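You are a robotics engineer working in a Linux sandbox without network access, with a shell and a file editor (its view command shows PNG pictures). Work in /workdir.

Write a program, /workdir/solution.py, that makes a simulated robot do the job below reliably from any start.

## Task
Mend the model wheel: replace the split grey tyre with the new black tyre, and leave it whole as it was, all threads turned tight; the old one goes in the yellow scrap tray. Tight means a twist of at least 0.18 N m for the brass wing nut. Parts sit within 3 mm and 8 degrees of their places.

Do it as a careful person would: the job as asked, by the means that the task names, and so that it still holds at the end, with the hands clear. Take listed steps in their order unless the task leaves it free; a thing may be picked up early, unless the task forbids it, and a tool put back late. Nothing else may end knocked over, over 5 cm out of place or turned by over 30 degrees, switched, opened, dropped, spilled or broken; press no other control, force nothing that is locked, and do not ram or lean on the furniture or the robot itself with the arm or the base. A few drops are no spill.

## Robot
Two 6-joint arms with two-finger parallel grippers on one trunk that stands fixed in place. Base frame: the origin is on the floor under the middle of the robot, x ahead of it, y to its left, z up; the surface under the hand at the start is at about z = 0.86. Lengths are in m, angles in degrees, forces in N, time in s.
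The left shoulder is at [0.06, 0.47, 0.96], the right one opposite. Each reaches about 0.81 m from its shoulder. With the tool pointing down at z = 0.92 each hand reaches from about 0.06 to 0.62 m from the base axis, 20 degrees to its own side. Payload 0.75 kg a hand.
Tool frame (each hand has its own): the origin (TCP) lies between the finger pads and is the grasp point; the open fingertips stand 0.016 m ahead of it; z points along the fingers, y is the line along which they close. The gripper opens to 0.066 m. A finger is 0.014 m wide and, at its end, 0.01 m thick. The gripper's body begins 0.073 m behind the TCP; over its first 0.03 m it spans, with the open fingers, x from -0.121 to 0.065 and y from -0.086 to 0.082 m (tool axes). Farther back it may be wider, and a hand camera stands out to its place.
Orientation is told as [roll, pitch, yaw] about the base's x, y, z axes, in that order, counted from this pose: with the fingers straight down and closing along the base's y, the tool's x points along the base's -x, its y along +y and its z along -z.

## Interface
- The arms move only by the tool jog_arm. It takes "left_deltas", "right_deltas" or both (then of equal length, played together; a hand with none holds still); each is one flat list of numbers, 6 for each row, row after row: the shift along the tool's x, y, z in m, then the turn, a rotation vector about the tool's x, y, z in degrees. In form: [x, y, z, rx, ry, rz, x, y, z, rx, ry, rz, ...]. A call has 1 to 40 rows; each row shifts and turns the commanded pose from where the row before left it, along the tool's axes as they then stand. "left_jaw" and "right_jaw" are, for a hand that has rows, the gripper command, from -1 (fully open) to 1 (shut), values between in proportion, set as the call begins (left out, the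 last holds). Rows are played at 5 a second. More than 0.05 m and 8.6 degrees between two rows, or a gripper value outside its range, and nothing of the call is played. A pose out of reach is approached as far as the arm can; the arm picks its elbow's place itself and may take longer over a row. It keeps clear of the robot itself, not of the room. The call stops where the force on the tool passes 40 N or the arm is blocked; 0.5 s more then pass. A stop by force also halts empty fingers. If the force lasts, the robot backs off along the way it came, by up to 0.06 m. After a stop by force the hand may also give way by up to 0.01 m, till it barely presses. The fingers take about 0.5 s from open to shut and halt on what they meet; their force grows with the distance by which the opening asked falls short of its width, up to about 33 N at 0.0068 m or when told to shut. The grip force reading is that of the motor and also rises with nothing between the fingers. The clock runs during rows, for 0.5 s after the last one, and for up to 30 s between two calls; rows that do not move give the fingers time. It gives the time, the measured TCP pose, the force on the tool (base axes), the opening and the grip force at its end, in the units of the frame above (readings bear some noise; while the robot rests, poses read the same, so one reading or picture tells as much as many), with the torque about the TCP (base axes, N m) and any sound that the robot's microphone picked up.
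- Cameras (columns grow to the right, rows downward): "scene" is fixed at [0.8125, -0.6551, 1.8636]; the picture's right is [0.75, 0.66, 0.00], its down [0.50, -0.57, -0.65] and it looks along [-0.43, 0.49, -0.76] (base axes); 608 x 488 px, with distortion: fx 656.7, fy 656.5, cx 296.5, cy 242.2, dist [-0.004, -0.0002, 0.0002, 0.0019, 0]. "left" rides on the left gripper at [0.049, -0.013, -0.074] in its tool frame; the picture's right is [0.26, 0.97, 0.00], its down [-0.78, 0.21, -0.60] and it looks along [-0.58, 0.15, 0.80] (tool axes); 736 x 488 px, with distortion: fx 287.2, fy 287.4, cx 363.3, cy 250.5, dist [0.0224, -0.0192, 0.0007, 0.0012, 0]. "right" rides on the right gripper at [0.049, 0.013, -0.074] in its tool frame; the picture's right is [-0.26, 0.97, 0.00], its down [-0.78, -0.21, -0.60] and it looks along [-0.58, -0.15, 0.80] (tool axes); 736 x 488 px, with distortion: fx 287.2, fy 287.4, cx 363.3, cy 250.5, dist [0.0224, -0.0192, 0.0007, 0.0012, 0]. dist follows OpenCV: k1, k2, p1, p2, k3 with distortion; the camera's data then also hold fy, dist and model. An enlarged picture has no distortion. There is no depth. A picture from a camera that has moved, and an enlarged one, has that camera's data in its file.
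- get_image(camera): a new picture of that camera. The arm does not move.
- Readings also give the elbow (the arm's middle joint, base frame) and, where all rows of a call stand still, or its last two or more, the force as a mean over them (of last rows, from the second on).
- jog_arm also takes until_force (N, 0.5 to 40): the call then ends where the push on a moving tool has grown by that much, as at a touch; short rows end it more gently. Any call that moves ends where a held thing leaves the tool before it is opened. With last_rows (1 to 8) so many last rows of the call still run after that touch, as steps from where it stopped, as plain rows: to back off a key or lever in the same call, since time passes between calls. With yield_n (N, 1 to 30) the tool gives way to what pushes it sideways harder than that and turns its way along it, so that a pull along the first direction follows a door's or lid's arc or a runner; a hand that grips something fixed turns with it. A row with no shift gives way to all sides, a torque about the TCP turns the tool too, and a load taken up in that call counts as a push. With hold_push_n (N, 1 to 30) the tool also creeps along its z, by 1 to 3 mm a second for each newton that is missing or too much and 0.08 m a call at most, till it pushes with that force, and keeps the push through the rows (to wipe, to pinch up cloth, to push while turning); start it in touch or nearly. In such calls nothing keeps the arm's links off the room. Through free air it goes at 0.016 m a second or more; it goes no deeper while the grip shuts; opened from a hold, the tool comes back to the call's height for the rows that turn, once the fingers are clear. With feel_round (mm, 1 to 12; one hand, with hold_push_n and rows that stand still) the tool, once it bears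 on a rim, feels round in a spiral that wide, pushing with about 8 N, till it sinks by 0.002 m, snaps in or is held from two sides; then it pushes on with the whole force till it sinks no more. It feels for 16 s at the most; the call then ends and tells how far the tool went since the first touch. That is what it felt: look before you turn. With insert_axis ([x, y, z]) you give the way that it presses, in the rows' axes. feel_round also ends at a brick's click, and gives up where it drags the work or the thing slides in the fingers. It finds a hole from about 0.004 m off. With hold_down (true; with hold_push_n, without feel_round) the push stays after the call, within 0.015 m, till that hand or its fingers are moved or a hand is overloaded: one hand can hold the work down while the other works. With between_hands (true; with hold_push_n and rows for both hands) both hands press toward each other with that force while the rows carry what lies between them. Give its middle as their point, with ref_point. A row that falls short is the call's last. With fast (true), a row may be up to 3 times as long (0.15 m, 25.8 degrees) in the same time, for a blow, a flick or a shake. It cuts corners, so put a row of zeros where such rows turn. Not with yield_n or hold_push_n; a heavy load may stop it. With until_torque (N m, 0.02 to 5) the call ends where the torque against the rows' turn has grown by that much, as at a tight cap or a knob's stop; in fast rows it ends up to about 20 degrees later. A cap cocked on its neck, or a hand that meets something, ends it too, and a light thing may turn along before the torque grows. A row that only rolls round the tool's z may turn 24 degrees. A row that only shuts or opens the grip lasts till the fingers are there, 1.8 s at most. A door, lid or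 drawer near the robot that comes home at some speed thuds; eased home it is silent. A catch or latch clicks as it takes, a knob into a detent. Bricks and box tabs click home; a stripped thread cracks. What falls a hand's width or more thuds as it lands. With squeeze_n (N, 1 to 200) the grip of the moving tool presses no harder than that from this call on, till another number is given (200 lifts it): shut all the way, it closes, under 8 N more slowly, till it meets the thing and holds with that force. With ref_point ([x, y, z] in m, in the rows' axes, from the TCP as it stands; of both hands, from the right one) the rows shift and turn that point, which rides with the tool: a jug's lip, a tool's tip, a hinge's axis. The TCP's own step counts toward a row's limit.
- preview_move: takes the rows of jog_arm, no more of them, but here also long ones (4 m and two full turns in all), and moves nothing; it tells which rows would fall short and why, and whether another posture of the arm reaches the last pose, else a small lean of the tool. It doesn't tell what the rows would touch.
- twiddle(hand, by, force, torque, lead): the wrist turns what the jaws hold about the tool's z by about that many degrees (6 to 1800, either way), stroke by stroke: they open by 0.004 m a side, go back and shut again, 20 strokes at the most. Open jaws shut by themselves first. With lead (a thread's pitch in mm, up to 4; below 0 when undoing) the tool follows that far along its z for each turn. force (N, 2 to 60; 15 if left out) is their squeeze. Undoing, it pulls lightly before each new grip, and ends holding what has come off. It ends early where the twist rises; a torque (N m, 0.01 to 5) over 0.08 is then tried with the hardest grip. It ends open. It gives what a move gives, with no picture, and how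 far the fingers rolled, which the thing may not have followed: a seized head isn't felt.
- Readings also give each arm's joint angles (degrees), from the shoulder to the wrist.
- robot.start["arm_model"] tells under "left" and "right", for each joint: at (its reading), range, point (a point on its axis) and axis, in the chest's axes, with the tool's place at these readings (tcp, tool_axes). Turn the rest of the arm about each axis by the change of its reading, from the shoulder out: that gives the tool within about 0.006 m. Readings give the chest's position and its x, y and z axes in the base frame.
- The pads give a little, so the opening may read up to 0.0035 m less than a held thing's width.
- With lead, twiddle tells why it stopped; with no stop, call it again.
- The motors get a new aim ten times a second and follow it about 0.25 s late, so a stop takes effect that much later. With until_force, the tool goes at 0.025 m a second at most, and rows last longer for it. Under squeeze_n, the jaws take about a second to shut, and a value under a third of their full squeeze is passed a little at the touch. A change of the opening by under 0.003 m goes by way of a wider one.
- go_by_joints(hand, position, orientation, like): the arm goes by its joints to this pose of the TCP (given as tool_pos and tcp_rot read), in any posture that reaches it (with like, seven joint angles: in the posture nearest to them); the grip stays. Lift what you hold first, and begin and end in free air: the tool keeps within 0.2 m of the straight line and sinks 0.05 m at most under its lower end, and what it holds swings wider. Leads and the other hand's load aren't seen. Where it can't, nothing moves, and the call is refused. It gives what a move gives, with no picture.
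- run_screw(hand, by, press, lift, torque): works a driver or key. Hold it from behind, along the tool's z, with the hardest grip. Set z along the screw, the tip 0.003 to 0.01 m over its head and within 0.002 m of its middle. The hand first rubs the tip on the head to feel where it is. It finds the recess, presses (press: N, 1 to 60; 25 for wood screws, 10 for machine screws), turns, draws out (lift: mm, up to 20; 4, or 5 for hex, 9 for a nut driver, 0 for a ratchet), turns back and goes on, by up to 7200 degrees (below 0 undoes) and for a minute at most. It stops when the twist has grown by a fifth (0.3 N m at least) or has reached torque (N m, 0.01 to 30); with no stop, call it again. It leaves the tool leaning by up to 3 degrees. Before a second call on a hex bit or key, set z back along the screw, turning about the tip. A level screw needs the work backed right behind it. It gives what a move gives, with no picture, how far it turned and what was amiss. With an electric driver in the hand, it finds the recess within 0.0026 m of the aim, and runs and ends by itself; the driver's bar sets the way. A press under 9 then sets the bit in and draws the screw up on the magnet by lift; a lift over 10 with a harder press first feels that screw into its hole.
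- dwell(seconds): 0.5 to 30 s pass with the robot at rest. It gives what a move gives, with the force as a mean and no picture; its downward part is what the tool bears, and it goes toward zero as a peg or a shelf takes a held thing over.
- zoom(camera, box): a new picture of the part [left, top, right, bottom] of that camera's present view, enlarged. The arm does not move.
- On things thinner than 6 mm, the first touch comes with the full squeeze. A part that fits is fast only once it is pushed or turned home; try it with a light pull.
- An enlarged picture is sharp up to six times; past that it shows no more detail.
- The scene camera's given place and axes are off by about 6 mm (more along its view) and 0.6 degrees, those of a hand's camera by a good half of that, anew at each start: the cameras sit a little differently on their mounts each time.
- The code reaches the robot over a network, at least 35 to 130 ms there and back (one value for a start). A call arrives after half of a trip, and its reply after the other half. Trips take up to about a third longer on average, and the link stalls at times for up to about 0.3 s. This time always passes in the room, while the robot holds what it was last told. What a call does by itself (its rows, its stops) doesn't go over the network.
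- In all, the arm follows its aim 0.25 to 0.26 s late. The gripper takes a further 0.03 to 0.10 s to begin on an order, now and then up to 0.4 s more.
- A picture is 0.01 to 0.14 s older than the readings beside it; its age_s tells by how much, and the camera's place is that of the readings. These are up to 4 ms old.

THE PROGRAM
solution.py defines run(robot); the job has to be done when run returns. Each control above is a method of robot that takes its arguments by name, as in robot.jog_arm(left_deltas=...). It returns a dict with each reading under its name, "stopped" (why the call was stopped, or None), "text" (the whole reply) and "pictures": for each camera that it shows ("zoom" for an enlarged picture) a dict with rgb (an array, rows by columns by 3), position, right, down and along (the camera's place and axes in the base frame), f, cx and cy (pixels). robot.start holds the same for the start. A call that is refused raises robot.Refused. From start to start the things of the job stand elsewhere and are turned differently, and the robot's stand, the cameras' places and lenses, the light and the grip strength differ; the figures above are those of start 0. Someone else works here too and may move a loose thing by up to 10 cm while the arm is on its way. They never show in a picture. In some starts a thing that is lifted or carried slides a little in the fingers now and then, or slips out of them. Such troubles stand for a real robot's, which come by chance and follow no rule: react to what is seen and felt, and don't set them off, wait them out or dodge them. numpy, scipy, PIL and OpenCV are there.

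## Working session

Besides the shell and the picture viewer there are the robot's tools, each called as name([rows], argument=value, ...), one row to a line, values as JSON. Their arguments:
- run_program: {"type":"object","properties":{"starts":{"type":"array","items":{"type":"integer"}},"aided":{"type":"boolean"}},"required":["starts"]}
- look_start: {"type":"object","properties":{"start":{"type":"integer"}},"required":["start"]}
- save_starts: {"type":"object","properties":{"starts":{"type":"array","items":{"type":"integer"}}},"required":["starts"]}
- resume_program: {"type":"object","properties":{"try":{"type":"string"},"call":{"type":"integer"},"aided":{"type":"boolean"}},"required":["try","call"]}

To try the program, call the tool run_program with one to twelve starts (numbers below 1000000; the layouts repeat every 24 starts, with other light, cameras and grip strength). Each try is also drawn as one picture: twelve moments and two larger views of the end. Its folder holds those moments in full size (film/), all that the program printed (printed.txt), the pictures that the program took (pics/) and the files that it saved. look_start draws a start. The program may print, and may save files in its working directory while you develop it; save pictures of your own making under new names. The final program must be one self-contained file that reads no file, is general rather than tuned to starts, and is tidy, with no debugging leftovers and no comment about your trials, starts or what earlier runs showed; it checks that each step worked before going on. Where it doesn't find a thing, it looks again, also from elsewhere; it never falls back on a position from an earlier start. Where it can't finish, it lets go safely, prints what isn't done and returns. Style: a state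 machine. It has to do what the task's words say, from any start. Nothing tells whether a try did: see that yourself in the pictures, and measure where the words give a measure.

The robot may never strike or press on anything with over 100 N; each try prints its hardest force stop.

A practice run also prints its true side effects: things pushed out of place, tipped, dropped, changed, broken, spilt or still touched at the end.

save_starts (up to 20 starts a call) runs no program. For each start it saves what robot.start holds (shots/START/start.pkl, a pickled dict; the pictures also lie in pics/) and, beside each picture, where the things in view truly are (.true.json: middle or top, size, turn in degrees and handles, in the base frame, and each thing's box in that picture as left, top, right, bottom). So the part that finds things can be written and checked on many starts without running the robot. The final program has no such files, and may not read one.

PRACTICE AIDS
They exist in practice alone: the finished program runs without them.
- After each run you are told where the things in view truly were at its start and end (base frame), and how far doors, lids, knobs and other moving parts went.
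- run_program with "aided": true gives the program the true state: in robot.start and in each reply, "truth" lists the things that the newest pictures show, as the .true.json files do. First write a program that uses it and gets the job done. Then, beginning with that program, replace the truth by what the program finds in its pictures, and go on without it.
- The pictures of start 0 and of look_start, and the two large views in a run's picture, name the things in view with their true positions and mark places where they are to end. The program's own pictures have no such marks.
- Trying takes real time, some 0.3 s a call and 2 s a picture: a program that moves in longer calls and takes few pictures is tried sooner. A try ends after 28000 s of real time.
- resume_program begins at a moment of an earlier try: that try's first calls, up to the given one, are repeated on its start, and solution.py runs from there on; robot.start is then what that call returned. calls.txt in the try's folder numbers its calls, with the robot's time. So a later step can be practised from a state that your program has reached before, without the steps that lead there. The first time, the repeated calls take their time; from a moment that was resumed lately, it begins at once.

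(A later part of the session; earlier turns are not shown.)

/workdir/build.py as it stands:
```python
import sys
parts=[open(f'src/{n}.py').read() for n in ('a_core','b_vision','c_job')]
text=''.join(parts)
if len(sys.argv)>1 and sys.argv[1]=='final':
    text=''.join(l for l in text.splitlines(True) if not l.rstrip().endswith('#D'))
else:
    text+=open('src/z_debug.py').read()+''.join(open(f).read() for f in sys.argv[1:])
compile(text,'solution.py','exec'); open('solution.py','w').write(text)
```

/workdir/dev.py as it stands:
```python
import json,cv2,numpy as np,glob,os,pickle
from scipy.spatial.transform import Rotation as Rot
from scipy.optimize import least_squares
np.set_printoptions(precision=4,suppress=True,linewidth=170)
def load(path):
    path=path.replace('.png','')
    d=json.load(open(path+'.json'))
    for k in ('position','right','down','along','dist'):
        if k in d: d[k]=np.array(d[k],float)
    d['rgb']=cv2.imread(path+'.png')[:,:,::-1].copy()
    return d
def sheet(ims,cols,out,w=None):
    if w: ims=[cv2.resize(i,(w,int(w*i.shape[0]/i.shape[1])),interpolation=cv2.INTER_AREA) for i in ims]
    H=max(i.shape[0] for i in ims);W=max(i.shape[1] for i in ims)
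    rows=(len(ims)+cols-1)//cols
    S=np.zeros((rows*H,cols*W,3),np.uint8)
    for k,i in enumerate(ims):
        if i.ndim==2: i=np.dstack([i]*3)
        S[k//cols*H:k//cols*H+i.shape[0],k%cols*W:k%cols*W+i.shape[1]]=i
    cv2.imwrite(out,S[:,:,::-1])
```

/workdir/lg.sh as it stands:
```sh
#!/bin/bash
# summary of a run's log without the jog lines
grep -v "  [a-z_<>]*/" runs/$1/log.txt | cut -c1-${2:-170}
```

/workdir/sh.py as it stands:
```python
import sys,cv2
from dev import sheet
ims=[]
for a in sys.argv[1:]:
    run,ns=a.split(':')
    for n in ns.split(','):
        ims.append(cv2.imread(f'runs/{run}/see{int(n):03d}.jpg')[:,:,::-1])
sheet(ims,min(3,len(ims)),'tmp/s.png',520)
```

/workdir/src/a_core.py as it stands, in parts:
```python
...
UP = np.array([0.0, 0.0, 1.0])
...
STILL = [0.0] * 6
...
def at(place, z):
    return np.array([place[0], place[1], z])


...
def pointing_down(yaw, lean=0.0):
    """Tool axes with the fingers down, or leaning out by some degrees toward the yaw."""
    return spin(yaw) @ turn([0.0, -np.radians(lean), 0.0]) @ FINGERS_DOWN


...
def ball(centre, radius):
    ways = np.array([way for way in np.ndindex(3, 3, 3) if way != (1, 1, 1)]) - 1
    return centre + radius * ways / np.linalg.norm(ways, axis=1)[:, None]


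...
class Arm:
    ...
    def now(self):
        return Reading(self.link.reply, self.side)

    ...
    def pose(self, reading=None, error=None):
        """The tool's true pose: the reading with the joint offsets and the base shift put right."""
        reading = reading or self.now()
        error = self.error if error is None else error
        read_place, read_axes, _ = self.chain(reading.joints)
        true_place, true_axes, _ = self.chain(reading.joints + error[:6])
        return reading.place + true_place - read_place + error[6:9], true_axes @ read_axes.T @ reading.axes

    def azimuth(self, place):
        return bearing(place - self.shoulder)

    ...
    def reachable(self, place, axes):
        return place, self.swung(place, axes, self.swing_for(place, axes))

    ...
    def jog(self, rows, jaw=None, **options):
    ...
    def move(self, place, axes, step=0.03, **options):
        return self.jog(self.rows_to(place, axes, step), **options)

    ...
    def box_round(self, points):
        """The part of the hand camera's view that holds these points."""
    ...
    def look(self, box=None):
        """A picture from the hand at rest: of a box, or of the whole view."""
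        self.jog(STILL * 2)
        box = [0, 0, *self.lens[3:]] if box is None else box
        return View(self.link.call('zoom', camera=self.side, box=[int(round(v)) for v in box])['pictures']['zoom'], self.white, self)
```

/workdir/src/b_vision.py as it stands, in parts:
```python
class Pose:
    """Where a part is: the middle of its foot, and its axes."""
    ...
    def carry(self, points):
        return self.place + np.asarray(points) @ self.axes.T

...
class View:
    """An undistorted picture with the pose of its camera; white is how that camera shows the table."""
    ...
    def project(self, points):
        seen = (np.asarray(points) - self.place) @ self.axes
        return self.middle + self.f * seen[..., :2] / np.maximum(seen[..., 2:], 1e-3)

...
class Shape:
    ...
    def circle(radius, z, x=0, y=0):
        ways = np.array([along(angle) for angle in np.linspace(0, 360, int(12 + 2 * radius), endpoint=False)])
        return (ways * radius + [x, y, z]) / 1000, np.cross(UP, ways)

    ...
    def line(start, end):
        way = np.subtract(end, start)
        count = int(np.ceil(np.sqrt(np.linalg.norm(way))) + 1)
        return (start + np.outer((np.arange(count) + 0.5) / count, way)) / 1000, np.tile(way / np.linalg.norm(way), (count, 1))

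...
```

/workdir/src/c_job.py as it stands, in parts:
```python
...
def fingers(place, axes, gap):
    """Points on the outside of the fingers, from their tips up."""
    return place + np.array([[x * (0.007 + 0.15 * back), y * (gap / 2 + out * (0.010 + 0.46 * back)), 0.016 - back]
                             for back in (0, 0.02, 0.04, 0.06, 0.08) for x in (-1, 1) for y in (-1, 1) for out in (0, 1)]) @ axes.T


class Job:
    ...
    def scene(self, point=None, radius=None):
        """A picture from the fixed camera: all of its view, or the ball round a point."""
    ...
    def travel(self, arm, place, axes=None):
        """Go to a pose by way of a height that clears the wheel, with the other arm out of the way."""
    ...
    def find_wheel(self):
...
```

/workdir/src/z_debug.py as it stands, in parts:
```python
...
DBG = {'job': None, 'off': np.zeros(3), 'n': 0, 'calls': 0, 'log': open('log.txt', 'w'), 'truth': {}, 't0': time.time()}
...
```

```bash
cd /workdir && ./lg.sh 029_start21 150 | sed -n '/FORCED DROP bead/,+26p'; grep -m1 -B3 "was blocked" runs/029_start21/log.txt | cut -c1-200; echo;  ./lg.sh 029_start22 150 | sed -n '/FORCED DROP grey/,+22p'
```

```text
#492 FORCED DROP bead ring True [ -1.2  -4.5 972.1]
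#494 MISHAP forced drop of bead ring
#496 == fit_ring call 496 t=523 real=606
#501 SEE45 locate red bead ring [-18.3 -42.5 865.3] tilt 14.5 yaw -12 m=0.61 | true [-18.  -43.  865.1] tilt 13 yaw -54.0
#504 grasp bead ring right roll 35.2 lean 12.0 cost 69.7
#512 SEE46 calibrate red bead ring [ -7.6 -37.6 862.1] tilt 11.8 yaw -12 m=0.78 | true [-18.  -43.  865.1] tilt 13 yaw -54.0
#516 SEE47 calibrate red bead ring [-18.4 -43.5 864.6] tilt 13.3 yaw -12 m=0.77 | true [-18.  -43.  865.1] tilt 13 yaw -54.0
#520 SEE48 calibrate red bead ring [-18.4 -41.1 864.6] tilt 14.6 yaw -12 m=0.70 | true [-18.  -43.  865.1] tilt 13 yaw -54.0
#521 MISHAP stopped in row 7 (right hand): the arm was blocked (hand on something outside); the commanded pose is now the measured one
#525 == fit_ring call 525 t=561 real=655
#527 SEE49 locate red bead ring [-10.2 -42.7 872.4] tilt 37.3 yaw 24 m=0.17 | true [-18.  -43.  865.1] tilt 13 yaw -54.0
#531 SEE50 locate red bead ring [-18.2 -42.6 865.8] tilt 14.4 yaw 2 m=0.68 | true [-18.  -43.  865.1] tilt 13 yaw -54.0
#534 grasp bead ring right roll 36.5 lean 12.0 cost 71.7
#540 SEE51 calibrate red bead ring [ -7.7 -37.7 861.8] tilt 12.0 yaw 2 m=0.76 | true [-18.  -43.  865.1] tilt 13 yaw -54.0
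#544 SEE52 calibrate red bead ring [-18.5 -43.4 865.4] tilt 13.0 yaw 2 m=0.77 | true [-18.  -43.  865.1] tilt 13 yaw -54.0
#548 SEE53 calibrate red bead ring [-18.6 -40.9 865.7] tilt 14.4 yaw 2 m=0.80 | true [-18.  -43.  865.1] tilt 13 yaw -54.0
#549 MISHAP stopped in row 7 (right hand): the arm was blocked (hand on something outside); the commanded pose is now the measured one
#553 == fit_ring call 553 t=594 real=695
#555 SEE54 locate red bead ring [-18.3 -42.1 864.2] tilt 13.8 yaw -12 m=0.79 | true [-18.  -43.  865.1] tilt 13 yaw -54.0
#558 grasp bead ring right roll 37.6 lean 12.0 cost 75.5
#564 SEE55 calibrate red bead ring [ -7.6 -37.3 862.3] tilt 11.7 yaw -12 m=0.78 | true [-18.  -43.  865.1] tilt 13 yaw -54.0
#568 SEE56 calibrate red bead ring [-18.3 -42.5 863.8] tilt 12.7 yaw -12 m=0.71 | true [-18.  -43.  865.1] tilt 13 yaw -54.0
#572 SEE57 calibrate red bead ring [-18.5 -42.2 864.3] tilt 13.9 yaw -12 m=0.79 | true [-18.  -43.  865.1] tilt 13 yaw -54.0
#576 SEE58 calibrate red bead ring [-19.4 -42.9 863.8] tilt 13.8 yaw -12 m=0.77 | true [-18.  -43.  865.1] tilt 13 yaw -54.0
#576 cal [-0.1 -0.3  0.2  2.9  0.5  2.6] [ 0.5 -7.7  0.1  1.1 -0.7 -0.6] [-0.258  0.132 -0.164] 0.7328
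#576 SEE59 take red bead ring [-18.3 -42.1 864.2] tilt 13.8 yaw -12 m=0.75 | true [-18.  -43.  865.1] tilt 13 yaw -54.0
#576 SEE60 take red bead ring [-18.3 -42.1 864.2] tilt 13.8 yaw -12 m=0.65 | true [-18.  -43.  865.1] tilt 13 yaw -54.0
#518   calibrate/move/_dropping r p=[-54.5 -20.7 911. ] lean=[ 0.4 -1.3] roll=-89 aim=[ -4.3 -50.6   4.5] gap=65.7 F=[11.9 10.   3.3] Tz=0.35  
#519   calibrate/look/_dropping r p=[-54.4 -20.8 911.3] lean=[ 0.4 -1.3] roll=-89 aim=[ -4.3 -50.5   4.3] gap=65.9 F=[10.4  9.   3.2] Tz=0.37  
#520 SEE48 calibrate red bead ring [-18.4 -41.1 864.6] tilt 14.6 yaw -12 m=0.70 | true [-18.  -43.  865.1] tilt 13 yaw -54.0
#521   calibrate/move/_dropping r p=[-70.6 -16.  912.5] lean=[ 1. -2.] roll=-132 aim=[0. 0. 0.] gap=65.4 F=[3.9 1.3 0.7] Tz=-0.1 stopped in row 7 (right hand): the arm was blocked (hand on something o

#277 FORCED DROP grey tyre False [-64.6  92.1 980.1]
#279 MISHAP forced drop of grey tyre
#281 == scrap_tyre call 281 t=333 real=408
#283 SEE33 locate grey tyre [  73.  -124.5  861.6] tilt 1.0 yaw 1 m=0.60 | true [-68.   86.  877.1] tilt 90 yaw -31.0
#284 SEE34 locate grey tyre [ -5.8  -4.5 863.6] tilt 10.7 yaw -179 m=0.20 | true [-68.   86.  877.1] tilt 90 yaw -31.0
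#285 SEE35 locate grey tyre [-65.1  86.1 877.6] tilt 89.9 yaw -32 m=0.50 | true [-68.   86.  877.1] tilt 90 yaw -31.0
#286 SEE36 locate grey tyre [205.6  60.2 881.9] tilt 91.8 yaw 178 m=0.01 | true [-68.   86.  877.1] tilt 90 yaw -31.0
#290 SEE37 locate grey tyre [-67.6  86.1 877.6] tilt 90.1 yaw -32 m=0.49 | true [-68.   86.  877.1] tilt 90 yaw -31.0
#293 grasp grey tyre left roll -64.9 lean 16.0 cost 80.4
#302 SEE38 calibrate grey tyre [-66.   84.7 865.4] tilt 87.4 yaw -32 m=0.04 | true [-68.   86.  877.1] tilt 90 yaw -31.0
#306 SEE39 calibrate grey tyre [-75.2  90.4 870.7] tilt 92.2 yaw -32 m=0.27 | true [-68.   86.  877.1] tilt 90 yaw -31.0
#310 SEE40 calibrate grey tyre [-74.3  84.3 869.6] tilt 90.8 yaw -32 m=0.23 | true [-68.   86.  877.1] tilt 90 yaw -31.0
#314 SEE41 calibrate grey tyre [-69.6  86.3 883.8] tilt 91.9 yaw -32 m=0.20 | true [-68.   86.  877.1] tilt 90 yaw -31.0
#314 MISHAP the hand cannot be set true
#317 == scrap_tyre call 317 t=378 real=461
#319 SEE42 locate grey tyre [  73.1 -124.5  861.7] tilt 1.0 yaw 1 m=0.59 | true [-68.   86.  877.1] tilt 90 yaw -31.0
#320 SEE43 locate grey tyre [-65.1  86.1 877.6] tilt 89.9 yaw -32 m=0.44 | true [-68.   86.  877.1] tilt 90 yaw -31.0
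#321 SEE44 locate grey tyre [  9.2  -2.1 874.8] tilt 23.6 yaw -131 m=0.16 | true [-68.   86.  877.1] tilt 90 yaw -31.0
#322 SEE45 locate grey tyre [211.6  60.5 881.6] tilt 90.6 yaw 178 m=0.03 | true [-68.   86.  877.1] tilt 90 yaw -31.0
#326 SEE46 locate grey tyre [-75.8  94.1 873. ] tilt 91.5 yaw 166 m=0.17 | true [-68.   86.  877.1] tilt 90 yaw -31.0
#328 SEE47 locate grey tyre [-99.1 203.8 881.5] tilt 90.6 yaw -91 m=0.10 | true [-68.   86.  877.1] tilt 90 yaw -31.0
#330 SEE48 locate grey tyre [-356.8 -135.6  880.7] tilt 39.7 yaw -46 m=0.02 | true [-68.   86.  877.1] tilt 90 yaw -31.0
#332 SEE49 locate grey tyre [-335.9  362.7  875.3] tilt 38.1 yaw -167 m=0.04 | true [-68.   86.  877.1] tilt 90 yaw -31.0
```

```bash
cd /workdir && python3 sh.py 029_start12:67,68,72 029_start0:49,50 029_start22:39; grep "held " runs/028_start14/log.txt | grep -v "/" | cut -c1-90; ./lg.sh 029_start12 130 | grep -A2 "FORCED DROP black"
```

```text
#204 held wing nut [-1.6  0.3 14.4] [-2.3  0.2] -1.4635
#262 held bead ring [-0.   0.1 16.7] [-1.   1.1] 135.1
#269 held bead ring [-0.1  0.1 16.9] [-0.065  0.083] 134.1
#335 held grey tyre [-0.3  0.1 20.1] [-0.5 -0.2] 137.8
#345 held grey tyre [-0.2  0.1 19.8] [-0.5 -0.2] 140.5
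#441 held black tyre [ 0.4 -0.1 20.2] [-1.1 -0.8] -150.2
#487 held black tyre [ 2.3  0.2 23.4] [-13.1  -0.6] 76.8
#492 held black tyre [ 2.3  0.2 23.5] [-13.   -0.7] 76.0
#560 held bead ring [ 0.3  0.2 16.8] [-0.461 -0.375] 135.2
#562 MISHAP stopped in row 4 (left hand): the held thing left the tool; the commanded pose
#597 held bead ring [-0.5  0.2 17.4] [-1.1 -0.7] 148.1
#598 MISHAP stopped in row 5 (left hand): the held thing left the tool; the commanded pose
#630 held bead ring [ 0.2  0.1 17.8] [-0.5 -0.5] 165.4
#635 held bead ring [ 0.3  0.1 17.7] [-0.5 -0.3] 165.5
#699 held wing nut [ 0.5  0.2 17.6] [-3.3  1. ] -0.1491
#704 held wing nut [ 1.1  0.1 16.8] [-3.8  0.8] -0.2058
#351 FORCED DROP black tyre True [ -1.2 -50.8 969.6]
#353 MISHAP forced drop of black tyre
#355 == fit_tyre call 355 t=394 real=443
--
#403 FORCED DROP black tyre False [ 39.7   0.9 972.1]
#405 MISHAP forced drop of black tyre
#407 == fit_tyre call 407 t=439 real=489
```

View /workdir/tmp/s.png

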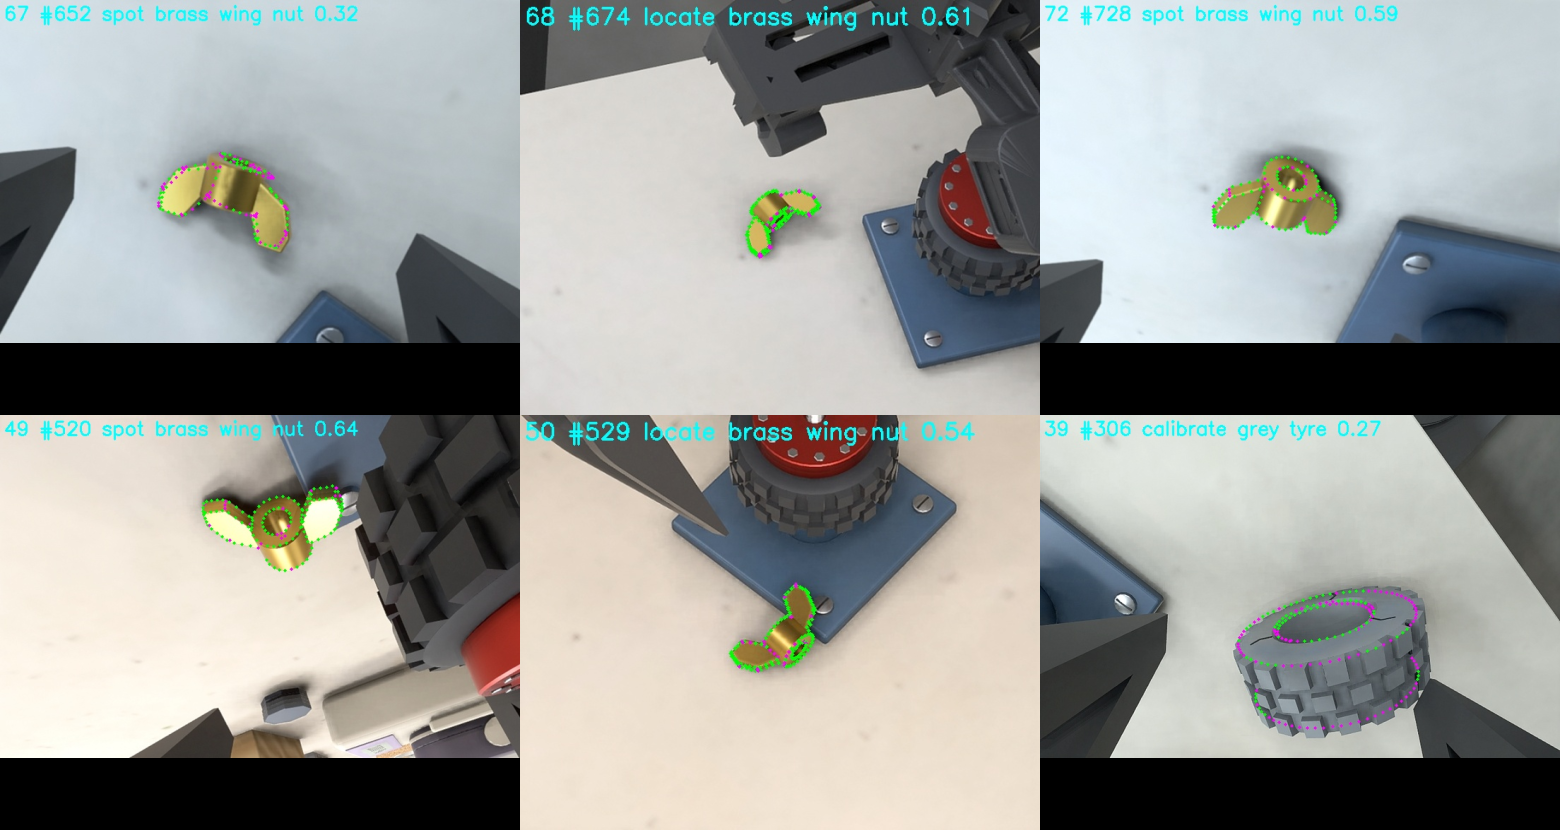

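```bash
cd /workdir && ls runs/029_start12/film; grep -n "do not get down" runs/029_start12/log.txt | cut -c1-30; sed -n '/^#728 SEE/,/^#742 MIS/p' runs/029_start12/log.txt | cut -c1-170
```

```text
00_0s.png
01_40s.png
02_74s.png
03_113s.png
04_162s.png
05_230s.png
06_317s.png
07_434s.png
08_601s.png
09_704s.png
10_822s.png
11_920s.png
699:#669 MISHAP the fingers do
772:#742 MISHAP the fingers do
800:#770 MISHAP the fingers do
830:#800 MISHAP the fingers do
863:#833 MISHAP the fingers do
891:#861 MISHAP the fingers do
918:#888 MISHAP the fingers do
947:#917 MISHAP the fingers do
#728 SEE72 spot brass wing nut [-36.6 -67.9 857.9] tilt 88.6 yaw 80 m=0.59 | true [-38.  -67.  858.6] tilt 90 yaw 81.0
#729   take/open_to/_dropping l p=[-42.5 -67.2 917.8] lean=[-24.  -17.5] roll=41 aim=[-1.9 -0.1 -1.2] gap=52.2 F=[-0.1 -0.2  1.6] Tz=0.04  
#730   approach/move/_dropping l p=[-38.8 -64.3 899.8] lean=[-22.9 -17.3] roll=39 aim=[ 2.  -0.9  2.5] gap=52.2 F=[-4.6  0.6  0.7] Tz=0.03  
#731   approach/move/_dropping l p=[-37.4 -68.  902.3] lean=[-23.5 -16.6] roll=38 aim=[ 2.3 -0.2  3.6] gap=52.2 F=[-5.2  0.1  0.6] Tz=0.01  
#732   creep/nudge/_dropping l p=[-36.9 -69.2 902. ] lean=[-23.7 -16.5] roll=38 aim=[1.1 0.6 1.4] gap=52.2 F=[-3.   0.4  1. ] Tz=0.07  
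#733   creep/nudge/_dropping l p=[-36.2 -68.1 900.4] lean=[-23.5 -16.4] roll=38 aim=[0.8 0.1 0.5] gap=52.2 F=[-1.4 -0.5  1.5] Tz=0.02  
#734   creep/nudge/_dropping l p=[-35.8 -67.1 896.5] lean=[-23.  -16.4] roll=38 aim=[ 1.  -0.9  1.9] gap=52.2 F=[-3.9  0.8  0.6] Tz=-0.03  
#735   creep/nudge/_dropping l p=[-36.4 -67.2 893.7] lean=[-22.8 -16.4] roll=38 aim=[ 1.1 -1.2  2.2] gap=52.2 F=[-5.4 -0.3  1.5] Tz=-0.04  
#736   creep/nudge/_dropping l p=[-37.2 -68.4 892.8] lean=[-22.7 -16.4] roll=38 aim=[ 0.9 -0.3  0.6] gap=52.1 F=[-5.  -0.9  3.2] Tz=0.1  
#737   creep/nudge/_dropping l p=[-36.8 -69.7 892.4] lean=[-22.9 -16.4] roll=38 aim=[-0.3  0.7 -1.5] gap=52.1 F=[-4.  -0.9  3.7] Tz=0.12  
#738   creep/nudge/_dropping l p=[-36.4 -67.8 888. ] lean=[-22.5 -16.4] roll=38 aim=[-0.2  0.1  0.4] gap=52.1 F=[-2.4  0.3  0.6] Tz=-0.03  
#739   creep/nudge/_dropping l p=[-36.4 -67.7 885.3] lean=[-22.2 -16.4] roll=38 aim=[-0.1 -0.   0.6] gap=51.8 F=[-2.9  0.7  1.4] Tz=0.12  
#740   creep/nudge/_dropping l p=[-36.5 -67.9 884.5] lean=[-22.2 -16.4] roll=38 aim=[-0.2  0.2 -1.1] gap=51.9 F=[-5.7 -1.   3.3] Tz=0.1  
#741   creep/nudge/_dropping l p=[-36.4 -68.1 884.5] lean=[-22.2 -16.4] roll=38 aim=[-0.4  0.2 -3.6] gap=52.3 F=[-6.2 -0.9  7.8] Tz=0.25  
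#742   creep/nudge/_dropping l p=[-36.5 -67.8 884.4] lean=[-22.2 -16.4] roll=38 aim=[-0.2  0.1  3. ] gap=52.1 F=[-2.9  0.2  3.4] Tz=0.04  
#742 MISHAP the fingers do not get down to the wing nut
```

View /workdir/runs/029_start12/film.png

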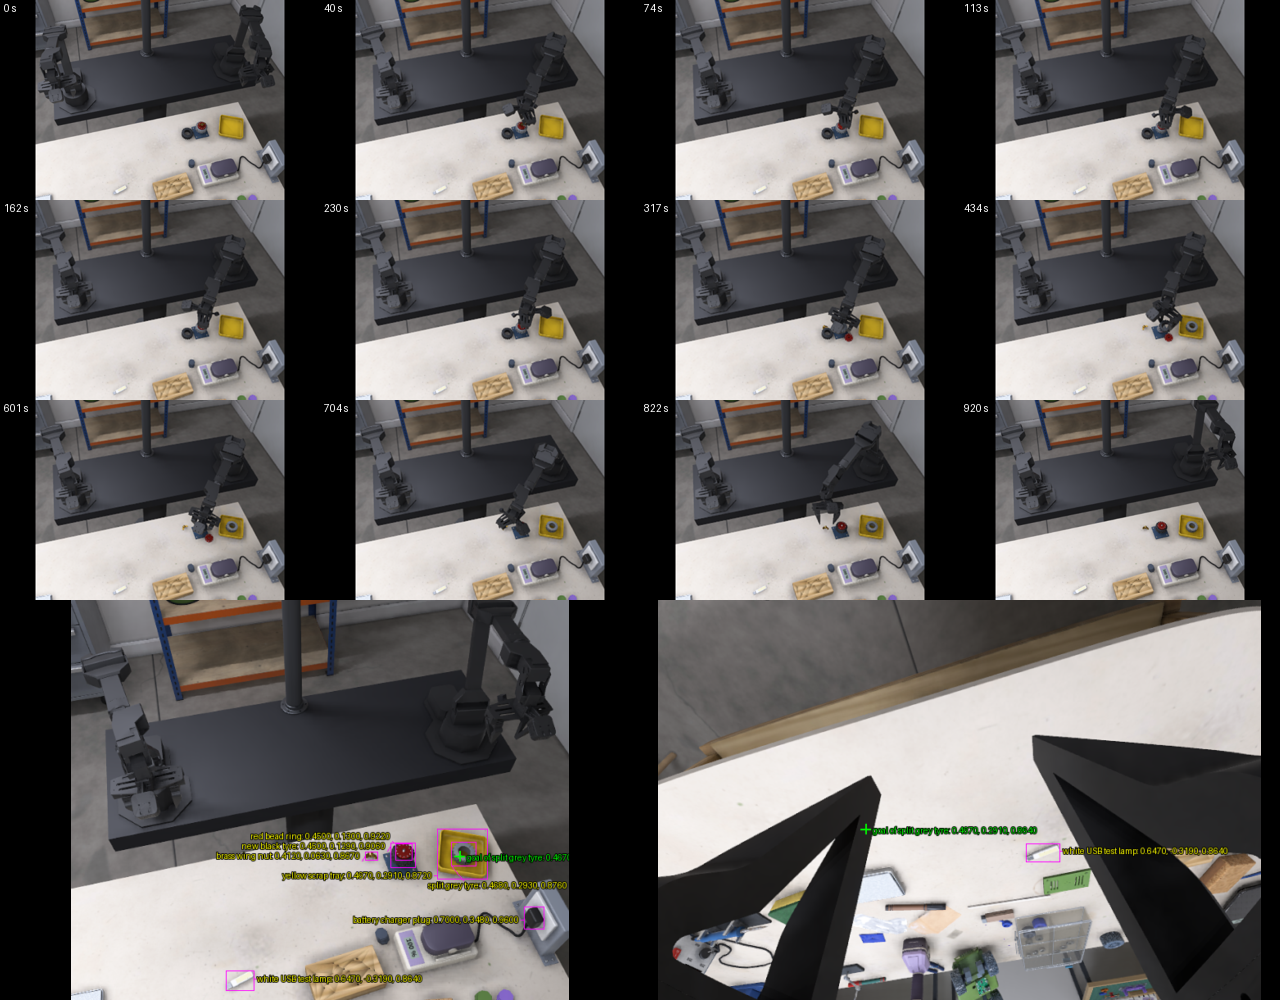

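```bash
cd /workdir && cat > src/x_hand.py <<'EOF'


def run(robot):
    job = Job(robot); DBG['job'] = job
    job.find_wheel(); arm = job.main; out = []
    for roll in (-150, -105, -60, -15, 30, 75, 120):
        p = at(job.axle + [0.06, -0.1, 0], 1.0)
        for _ in range(2): arm.move(*arm.reachable(p, pointing_down(arm.azimuth(p) + roll)))
        arm.jog(STILL * 3)
        P, R = arm.pose(); v = job.scene(P + 0.05 * UP, 0.12)
        out.append(dict(rgb=v.rgb, f=v.f, cx=v.middle[0], cy=v.middle[1], position=v.place, right=v.axes[:, 0], down=v.axes[:, 1], along=v.axes[:, 2], P=P, R=R, gap=arm.now().gap))
    pickle.dump(out, open('hand.pkl', 'wb'))
    job.travel(arm, at(job.axle, 1.0)); v = arm.look(arm.box_round(ball(at(job.axle, .88), .06)))
    pickle.dump(dict(rgb=v.rgb, f=v.f, cx=v.middle[0], cy=v.middle[1], position=v.place, right=v.axes[:, 0], down=v.axes[:, 1], along=v.axes[:, 2], axle=job.axle), open('top.pkl', 'wb'))
EOF
python3 build.py src/x_hand.py; for s in 7 15; do ./lg.sh 029_start$s 140 | grep -A7 "FORCED DROP wing" | grep "FORCED\|locate\|grasp wing"; ./lg.sh 029_start$s 140 | grep "grasp wing\|held wing"; done
```

```text
#208 FORCED DROP wing nut False [-14.    7.8 969.1]
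#214 SEE30 locate brass wing nut [-40.9   3.2 866.1] tilt 1.9 yaw 50 m=0.49 | true [-15.    8.  925.6] tilt 0 yaw -130.0
#563 FORCED DROP wing nut True [  1.2  -0.1 971.1]
#569 SEE58 locate brass wing nut [-38.5 162.8 858.4] tilt 96.3 yaw 71 m=0.30 | true [  2.   -1.  932.6] tilt 2 yaw -67.0
#570 SEE59 locate brass wing nut [-95.1 133.9 858.3] tilt 92.8 yaw 108 m=0.22 | true [  2.   -1.  932.6] tilt 2 yaw -67.0
#571 SEE60 locate brass wing nut [-26.9 224.9 862.6] tilt 89.6 yaw -17 m=0.11 | true [  2.   -1.  932.6] tilt 2 yaw -67.0
#572 SEE61 locate brass wing nut [ -0.9  89.2 857.9] tilt 89.4 yaw -180 m=0.25 | true [  2.   -1.  932.6] tilt 2 yaw -67.0
#576 SEE62 locate brass wing nut [ -2.2  22.6 860.7] tilt 178.6 yaw -41 m=0.29 | true [  2.   -1.  932.6] tilt 2 yaw -67.0
#503 grasp wing nut left roll -81.9 lean 0. cost 123.0
#531 grasp wing nut left roll 88.8 lean 0. cost 6.5
#561 held wing nut [ 6.4  0.3 18.7] [-5.1 -1.2] 178.6
#589 grasp wing nut left roll -22.8 lean 0. cost 5.1
#617 held wing nut [ 0.2 -0.1 23.6] [-2.3  1. ] 0.2062
#621 held wing nut [ 0.3  1.3 24.8] [-4.6 -7.4] 1.233
#201 FORCED DROP wing nut False [ 65.4  64.2 980.5]
#207 SEE28 locate brass wing nut [-79.9 182.5 857.1] tilt 92.2 yaw 16 m=0.09 | true [ 68.   62.  859.6] tilt 0 yaw -177.0
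#208 SEE29 locate brass wing nut [  8.6  82.7 864. ] tilt 91.4 yaw -165 m=0.31 | true [ 68.   62.  859.6] tilt 0 yaw -177.0
#209 SEE30 locate brass wing nut [ 68.5  61.2 857.5] tilt 3.4 yaw 4 m=0.66 | true [ 68.   62.  859.6] tilt 0 yaw -177.0
#763 FORCED DROP wing nut True [ 51.5  44.9 973.1]
#769 SEE72 locate brass wing nut [-97.3 169.5 858.3] tilt 91.0 yaw -2 m=0.27 | true [ 52.   44.  859.6] tilt 0 yaw 169.0
#770 SEE73 locate brass wing nut [ 52.   43.8 857.9] tilt 3.3 yaw 170 m=0.64 | true [ 52.   44.  859.6] tilt 0 yaw 169.0
#773 grasp wing nut left roll 31.8 lean 12.0 cost 35.8
#678 grasp wing nut left roll 42.6 lean 4.0 cost 4.1
#704 held wing nut [ 1.3 -0.1 17.7] [-6.4  0.7] 179.9
#712 held wing nut [ 1.1 -0.  18. ] [-5.9  0.5] 179.9
#734 grasp wing nut left roll -29.5 lean 0. cost 3.7
#761 held wing nut [ 0.9 -0.  18.1] [-1.8  0.2] -179.6
#773 grasp wing nut left roll 31.8 lean 12.0 cost 35.8
#797 held wing nut [-1.4  0.1 20.9] [ 9.7 -0.7] -0.0214
#805 held wing nut [-1.3  0.1 20.6] [ 9.7 -0.6] -0.0174
#825 grasp wing nut left roll -0.2985 lean 0. cost 2.4
#855 held wing nut [ 1.  -0.  19.9] [-3.3  0.5] 0.2636
#860 held wing nut [ 1.9 -0.2 18.8] [-4.3  0.2] 0.2312
```

run_program(starts=[11], aided=true)

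```text
start 11: the program ran to its end; ended at 73 s after 58 calls; force stops 0; side effects: none; picture: runs/030_start11/film.png
truly, at the start (base frame, m): new black tyre middle [0.464, -0.068, 0.872], turned -61.0 degrees; red bead ring middle [0.4, 0.03, 0.922], turned -90.0 degrees; brass wing nut middle [0.4, 0.03, 0.935], turned -90.0 degrees; split grey tyre middle [0.4, 0.03, 0.906], turned -90.0 degrees; yellow scrap tray top [0.384, 0.152, 0.864], turned -112.0 degrees; yellow scrap tray middle [0.384, 0.152, 0.872], turned -112.0 degrees; failed grey print with shifted layers middle [0.556, -0.069, 0.867], turned 164.0 degrees; right catch of the spare battery middle [0.596, 0.05, 0.919], slid to -0.0 (shut 0.0, open 0.003); spare drill battery middle [0.63, 0.05, 0.918], turned 0.0 degrees; battery charger plug middle [0.65, 0.248, 0.96], turned 0.0 degrees; battery charger cord middle [0.625, 0.19, 0.874]; battery charger middle [0.63, 0.03, 0.884], turned 0.0 degrees
truly, at the end (base frame, m): new black tyre middle [0.464, -0.068, 0.872], turned -61.0 degrees; red bead ring middle [0.4, 0.03, 0.922], turned -90.0 degrees; brass wing nut middle [0.4, 0.03, 0.935], turned -90.0 degrees; split grey tyre middle [0.4, 0.03, 0.906], turned -90.0 degrees; yellow scrap tray top [0.384, 0.152, 0.864], turned -112.0 degrees; silver wheel rim middle [0.4, 0.03, 0.912], turned -90.0 degrees; yellow scrap tray middle [0.384, 0.152, 0.872], turned -112.0 degrees; right catch of the spare battery middle [0.596, 0.05, 0.919], slid to -0.0 (shut 0.0, open 0.003); failed grey print with shifted layers middle [0.556, -0.069, 0.867], turned 164.0 degrees; spare drill battery middle [0.63, 0.05, 0.918], turned 0.0 degrees; battery charger middle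 [0.63, 0.03, 0.884], turned 0.0 degrees; battery charger cord middle [0.625, 0.19, 0.874]; battery charger plug middle [0.65, 0.248, 0.96], turned 0.0 degrees; wooden backing block middle [0.65, -0.19, 0.879], turned 94.0 degrees; white USB test lamp middle [0.597, -0.419, 0.864], turned 105.0 degrees; failed green print with shifted layers middle [0.765, 0.092, 0.864], turned 90.0 degrees
truly, parts that move: right catch of the spare battery slides from 0 (shut) to 3 (open) mm: -0 at the start, -0 to -0 on the way, -0 at the end
```

```bash
cd /workdir && cat > t26.py <<'EOF'
from ds import *
from dev import sheet
import itertools
L=pickle.load(open('runs/030_start11/hand.pkl','rb')); ims=[]
def box(x,y,z): 
    P=np.array(list(itertools.product(x,y,z))); return [(a,b) for a,b in itertools.combinations(P,2) if (a!=b).sum()==1]
B=[(box((-.03,.03),(-.086,.086),(-.073,-.1)),(0,255,0)),(box((-.121,-.03),(-.025,.025),(-.073,-.1)),(255,255,0)),(box((.03,.065),(-.03,.03),(-.073,-.1)),(0,255,255))]
for d in L[:6]:
    v=View(d,np.array([240.,230,220])); im=np.ascontiguousarray((255*(d['rgb']/255.)**.55).astype(np.uint8)); T=Pose(d['P'],d['R'])
    for E,c in B:
        for a,b in E: cv2.line(im,*[tuple(v.project(T.carry(q)).round().astype(int)) for q in(a,b)],c,1)
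    for u in v.project(fingers(d['P'],d['R'],d['gap'])): cv2.circle(im,tuple(u.round().astype(int)),2,(255,0,0),-1)
    ims.append(im)
sheet(ims,3,'tmp/s.png',560)
EOF
python3 t26.py
```

```text
(no output)
```

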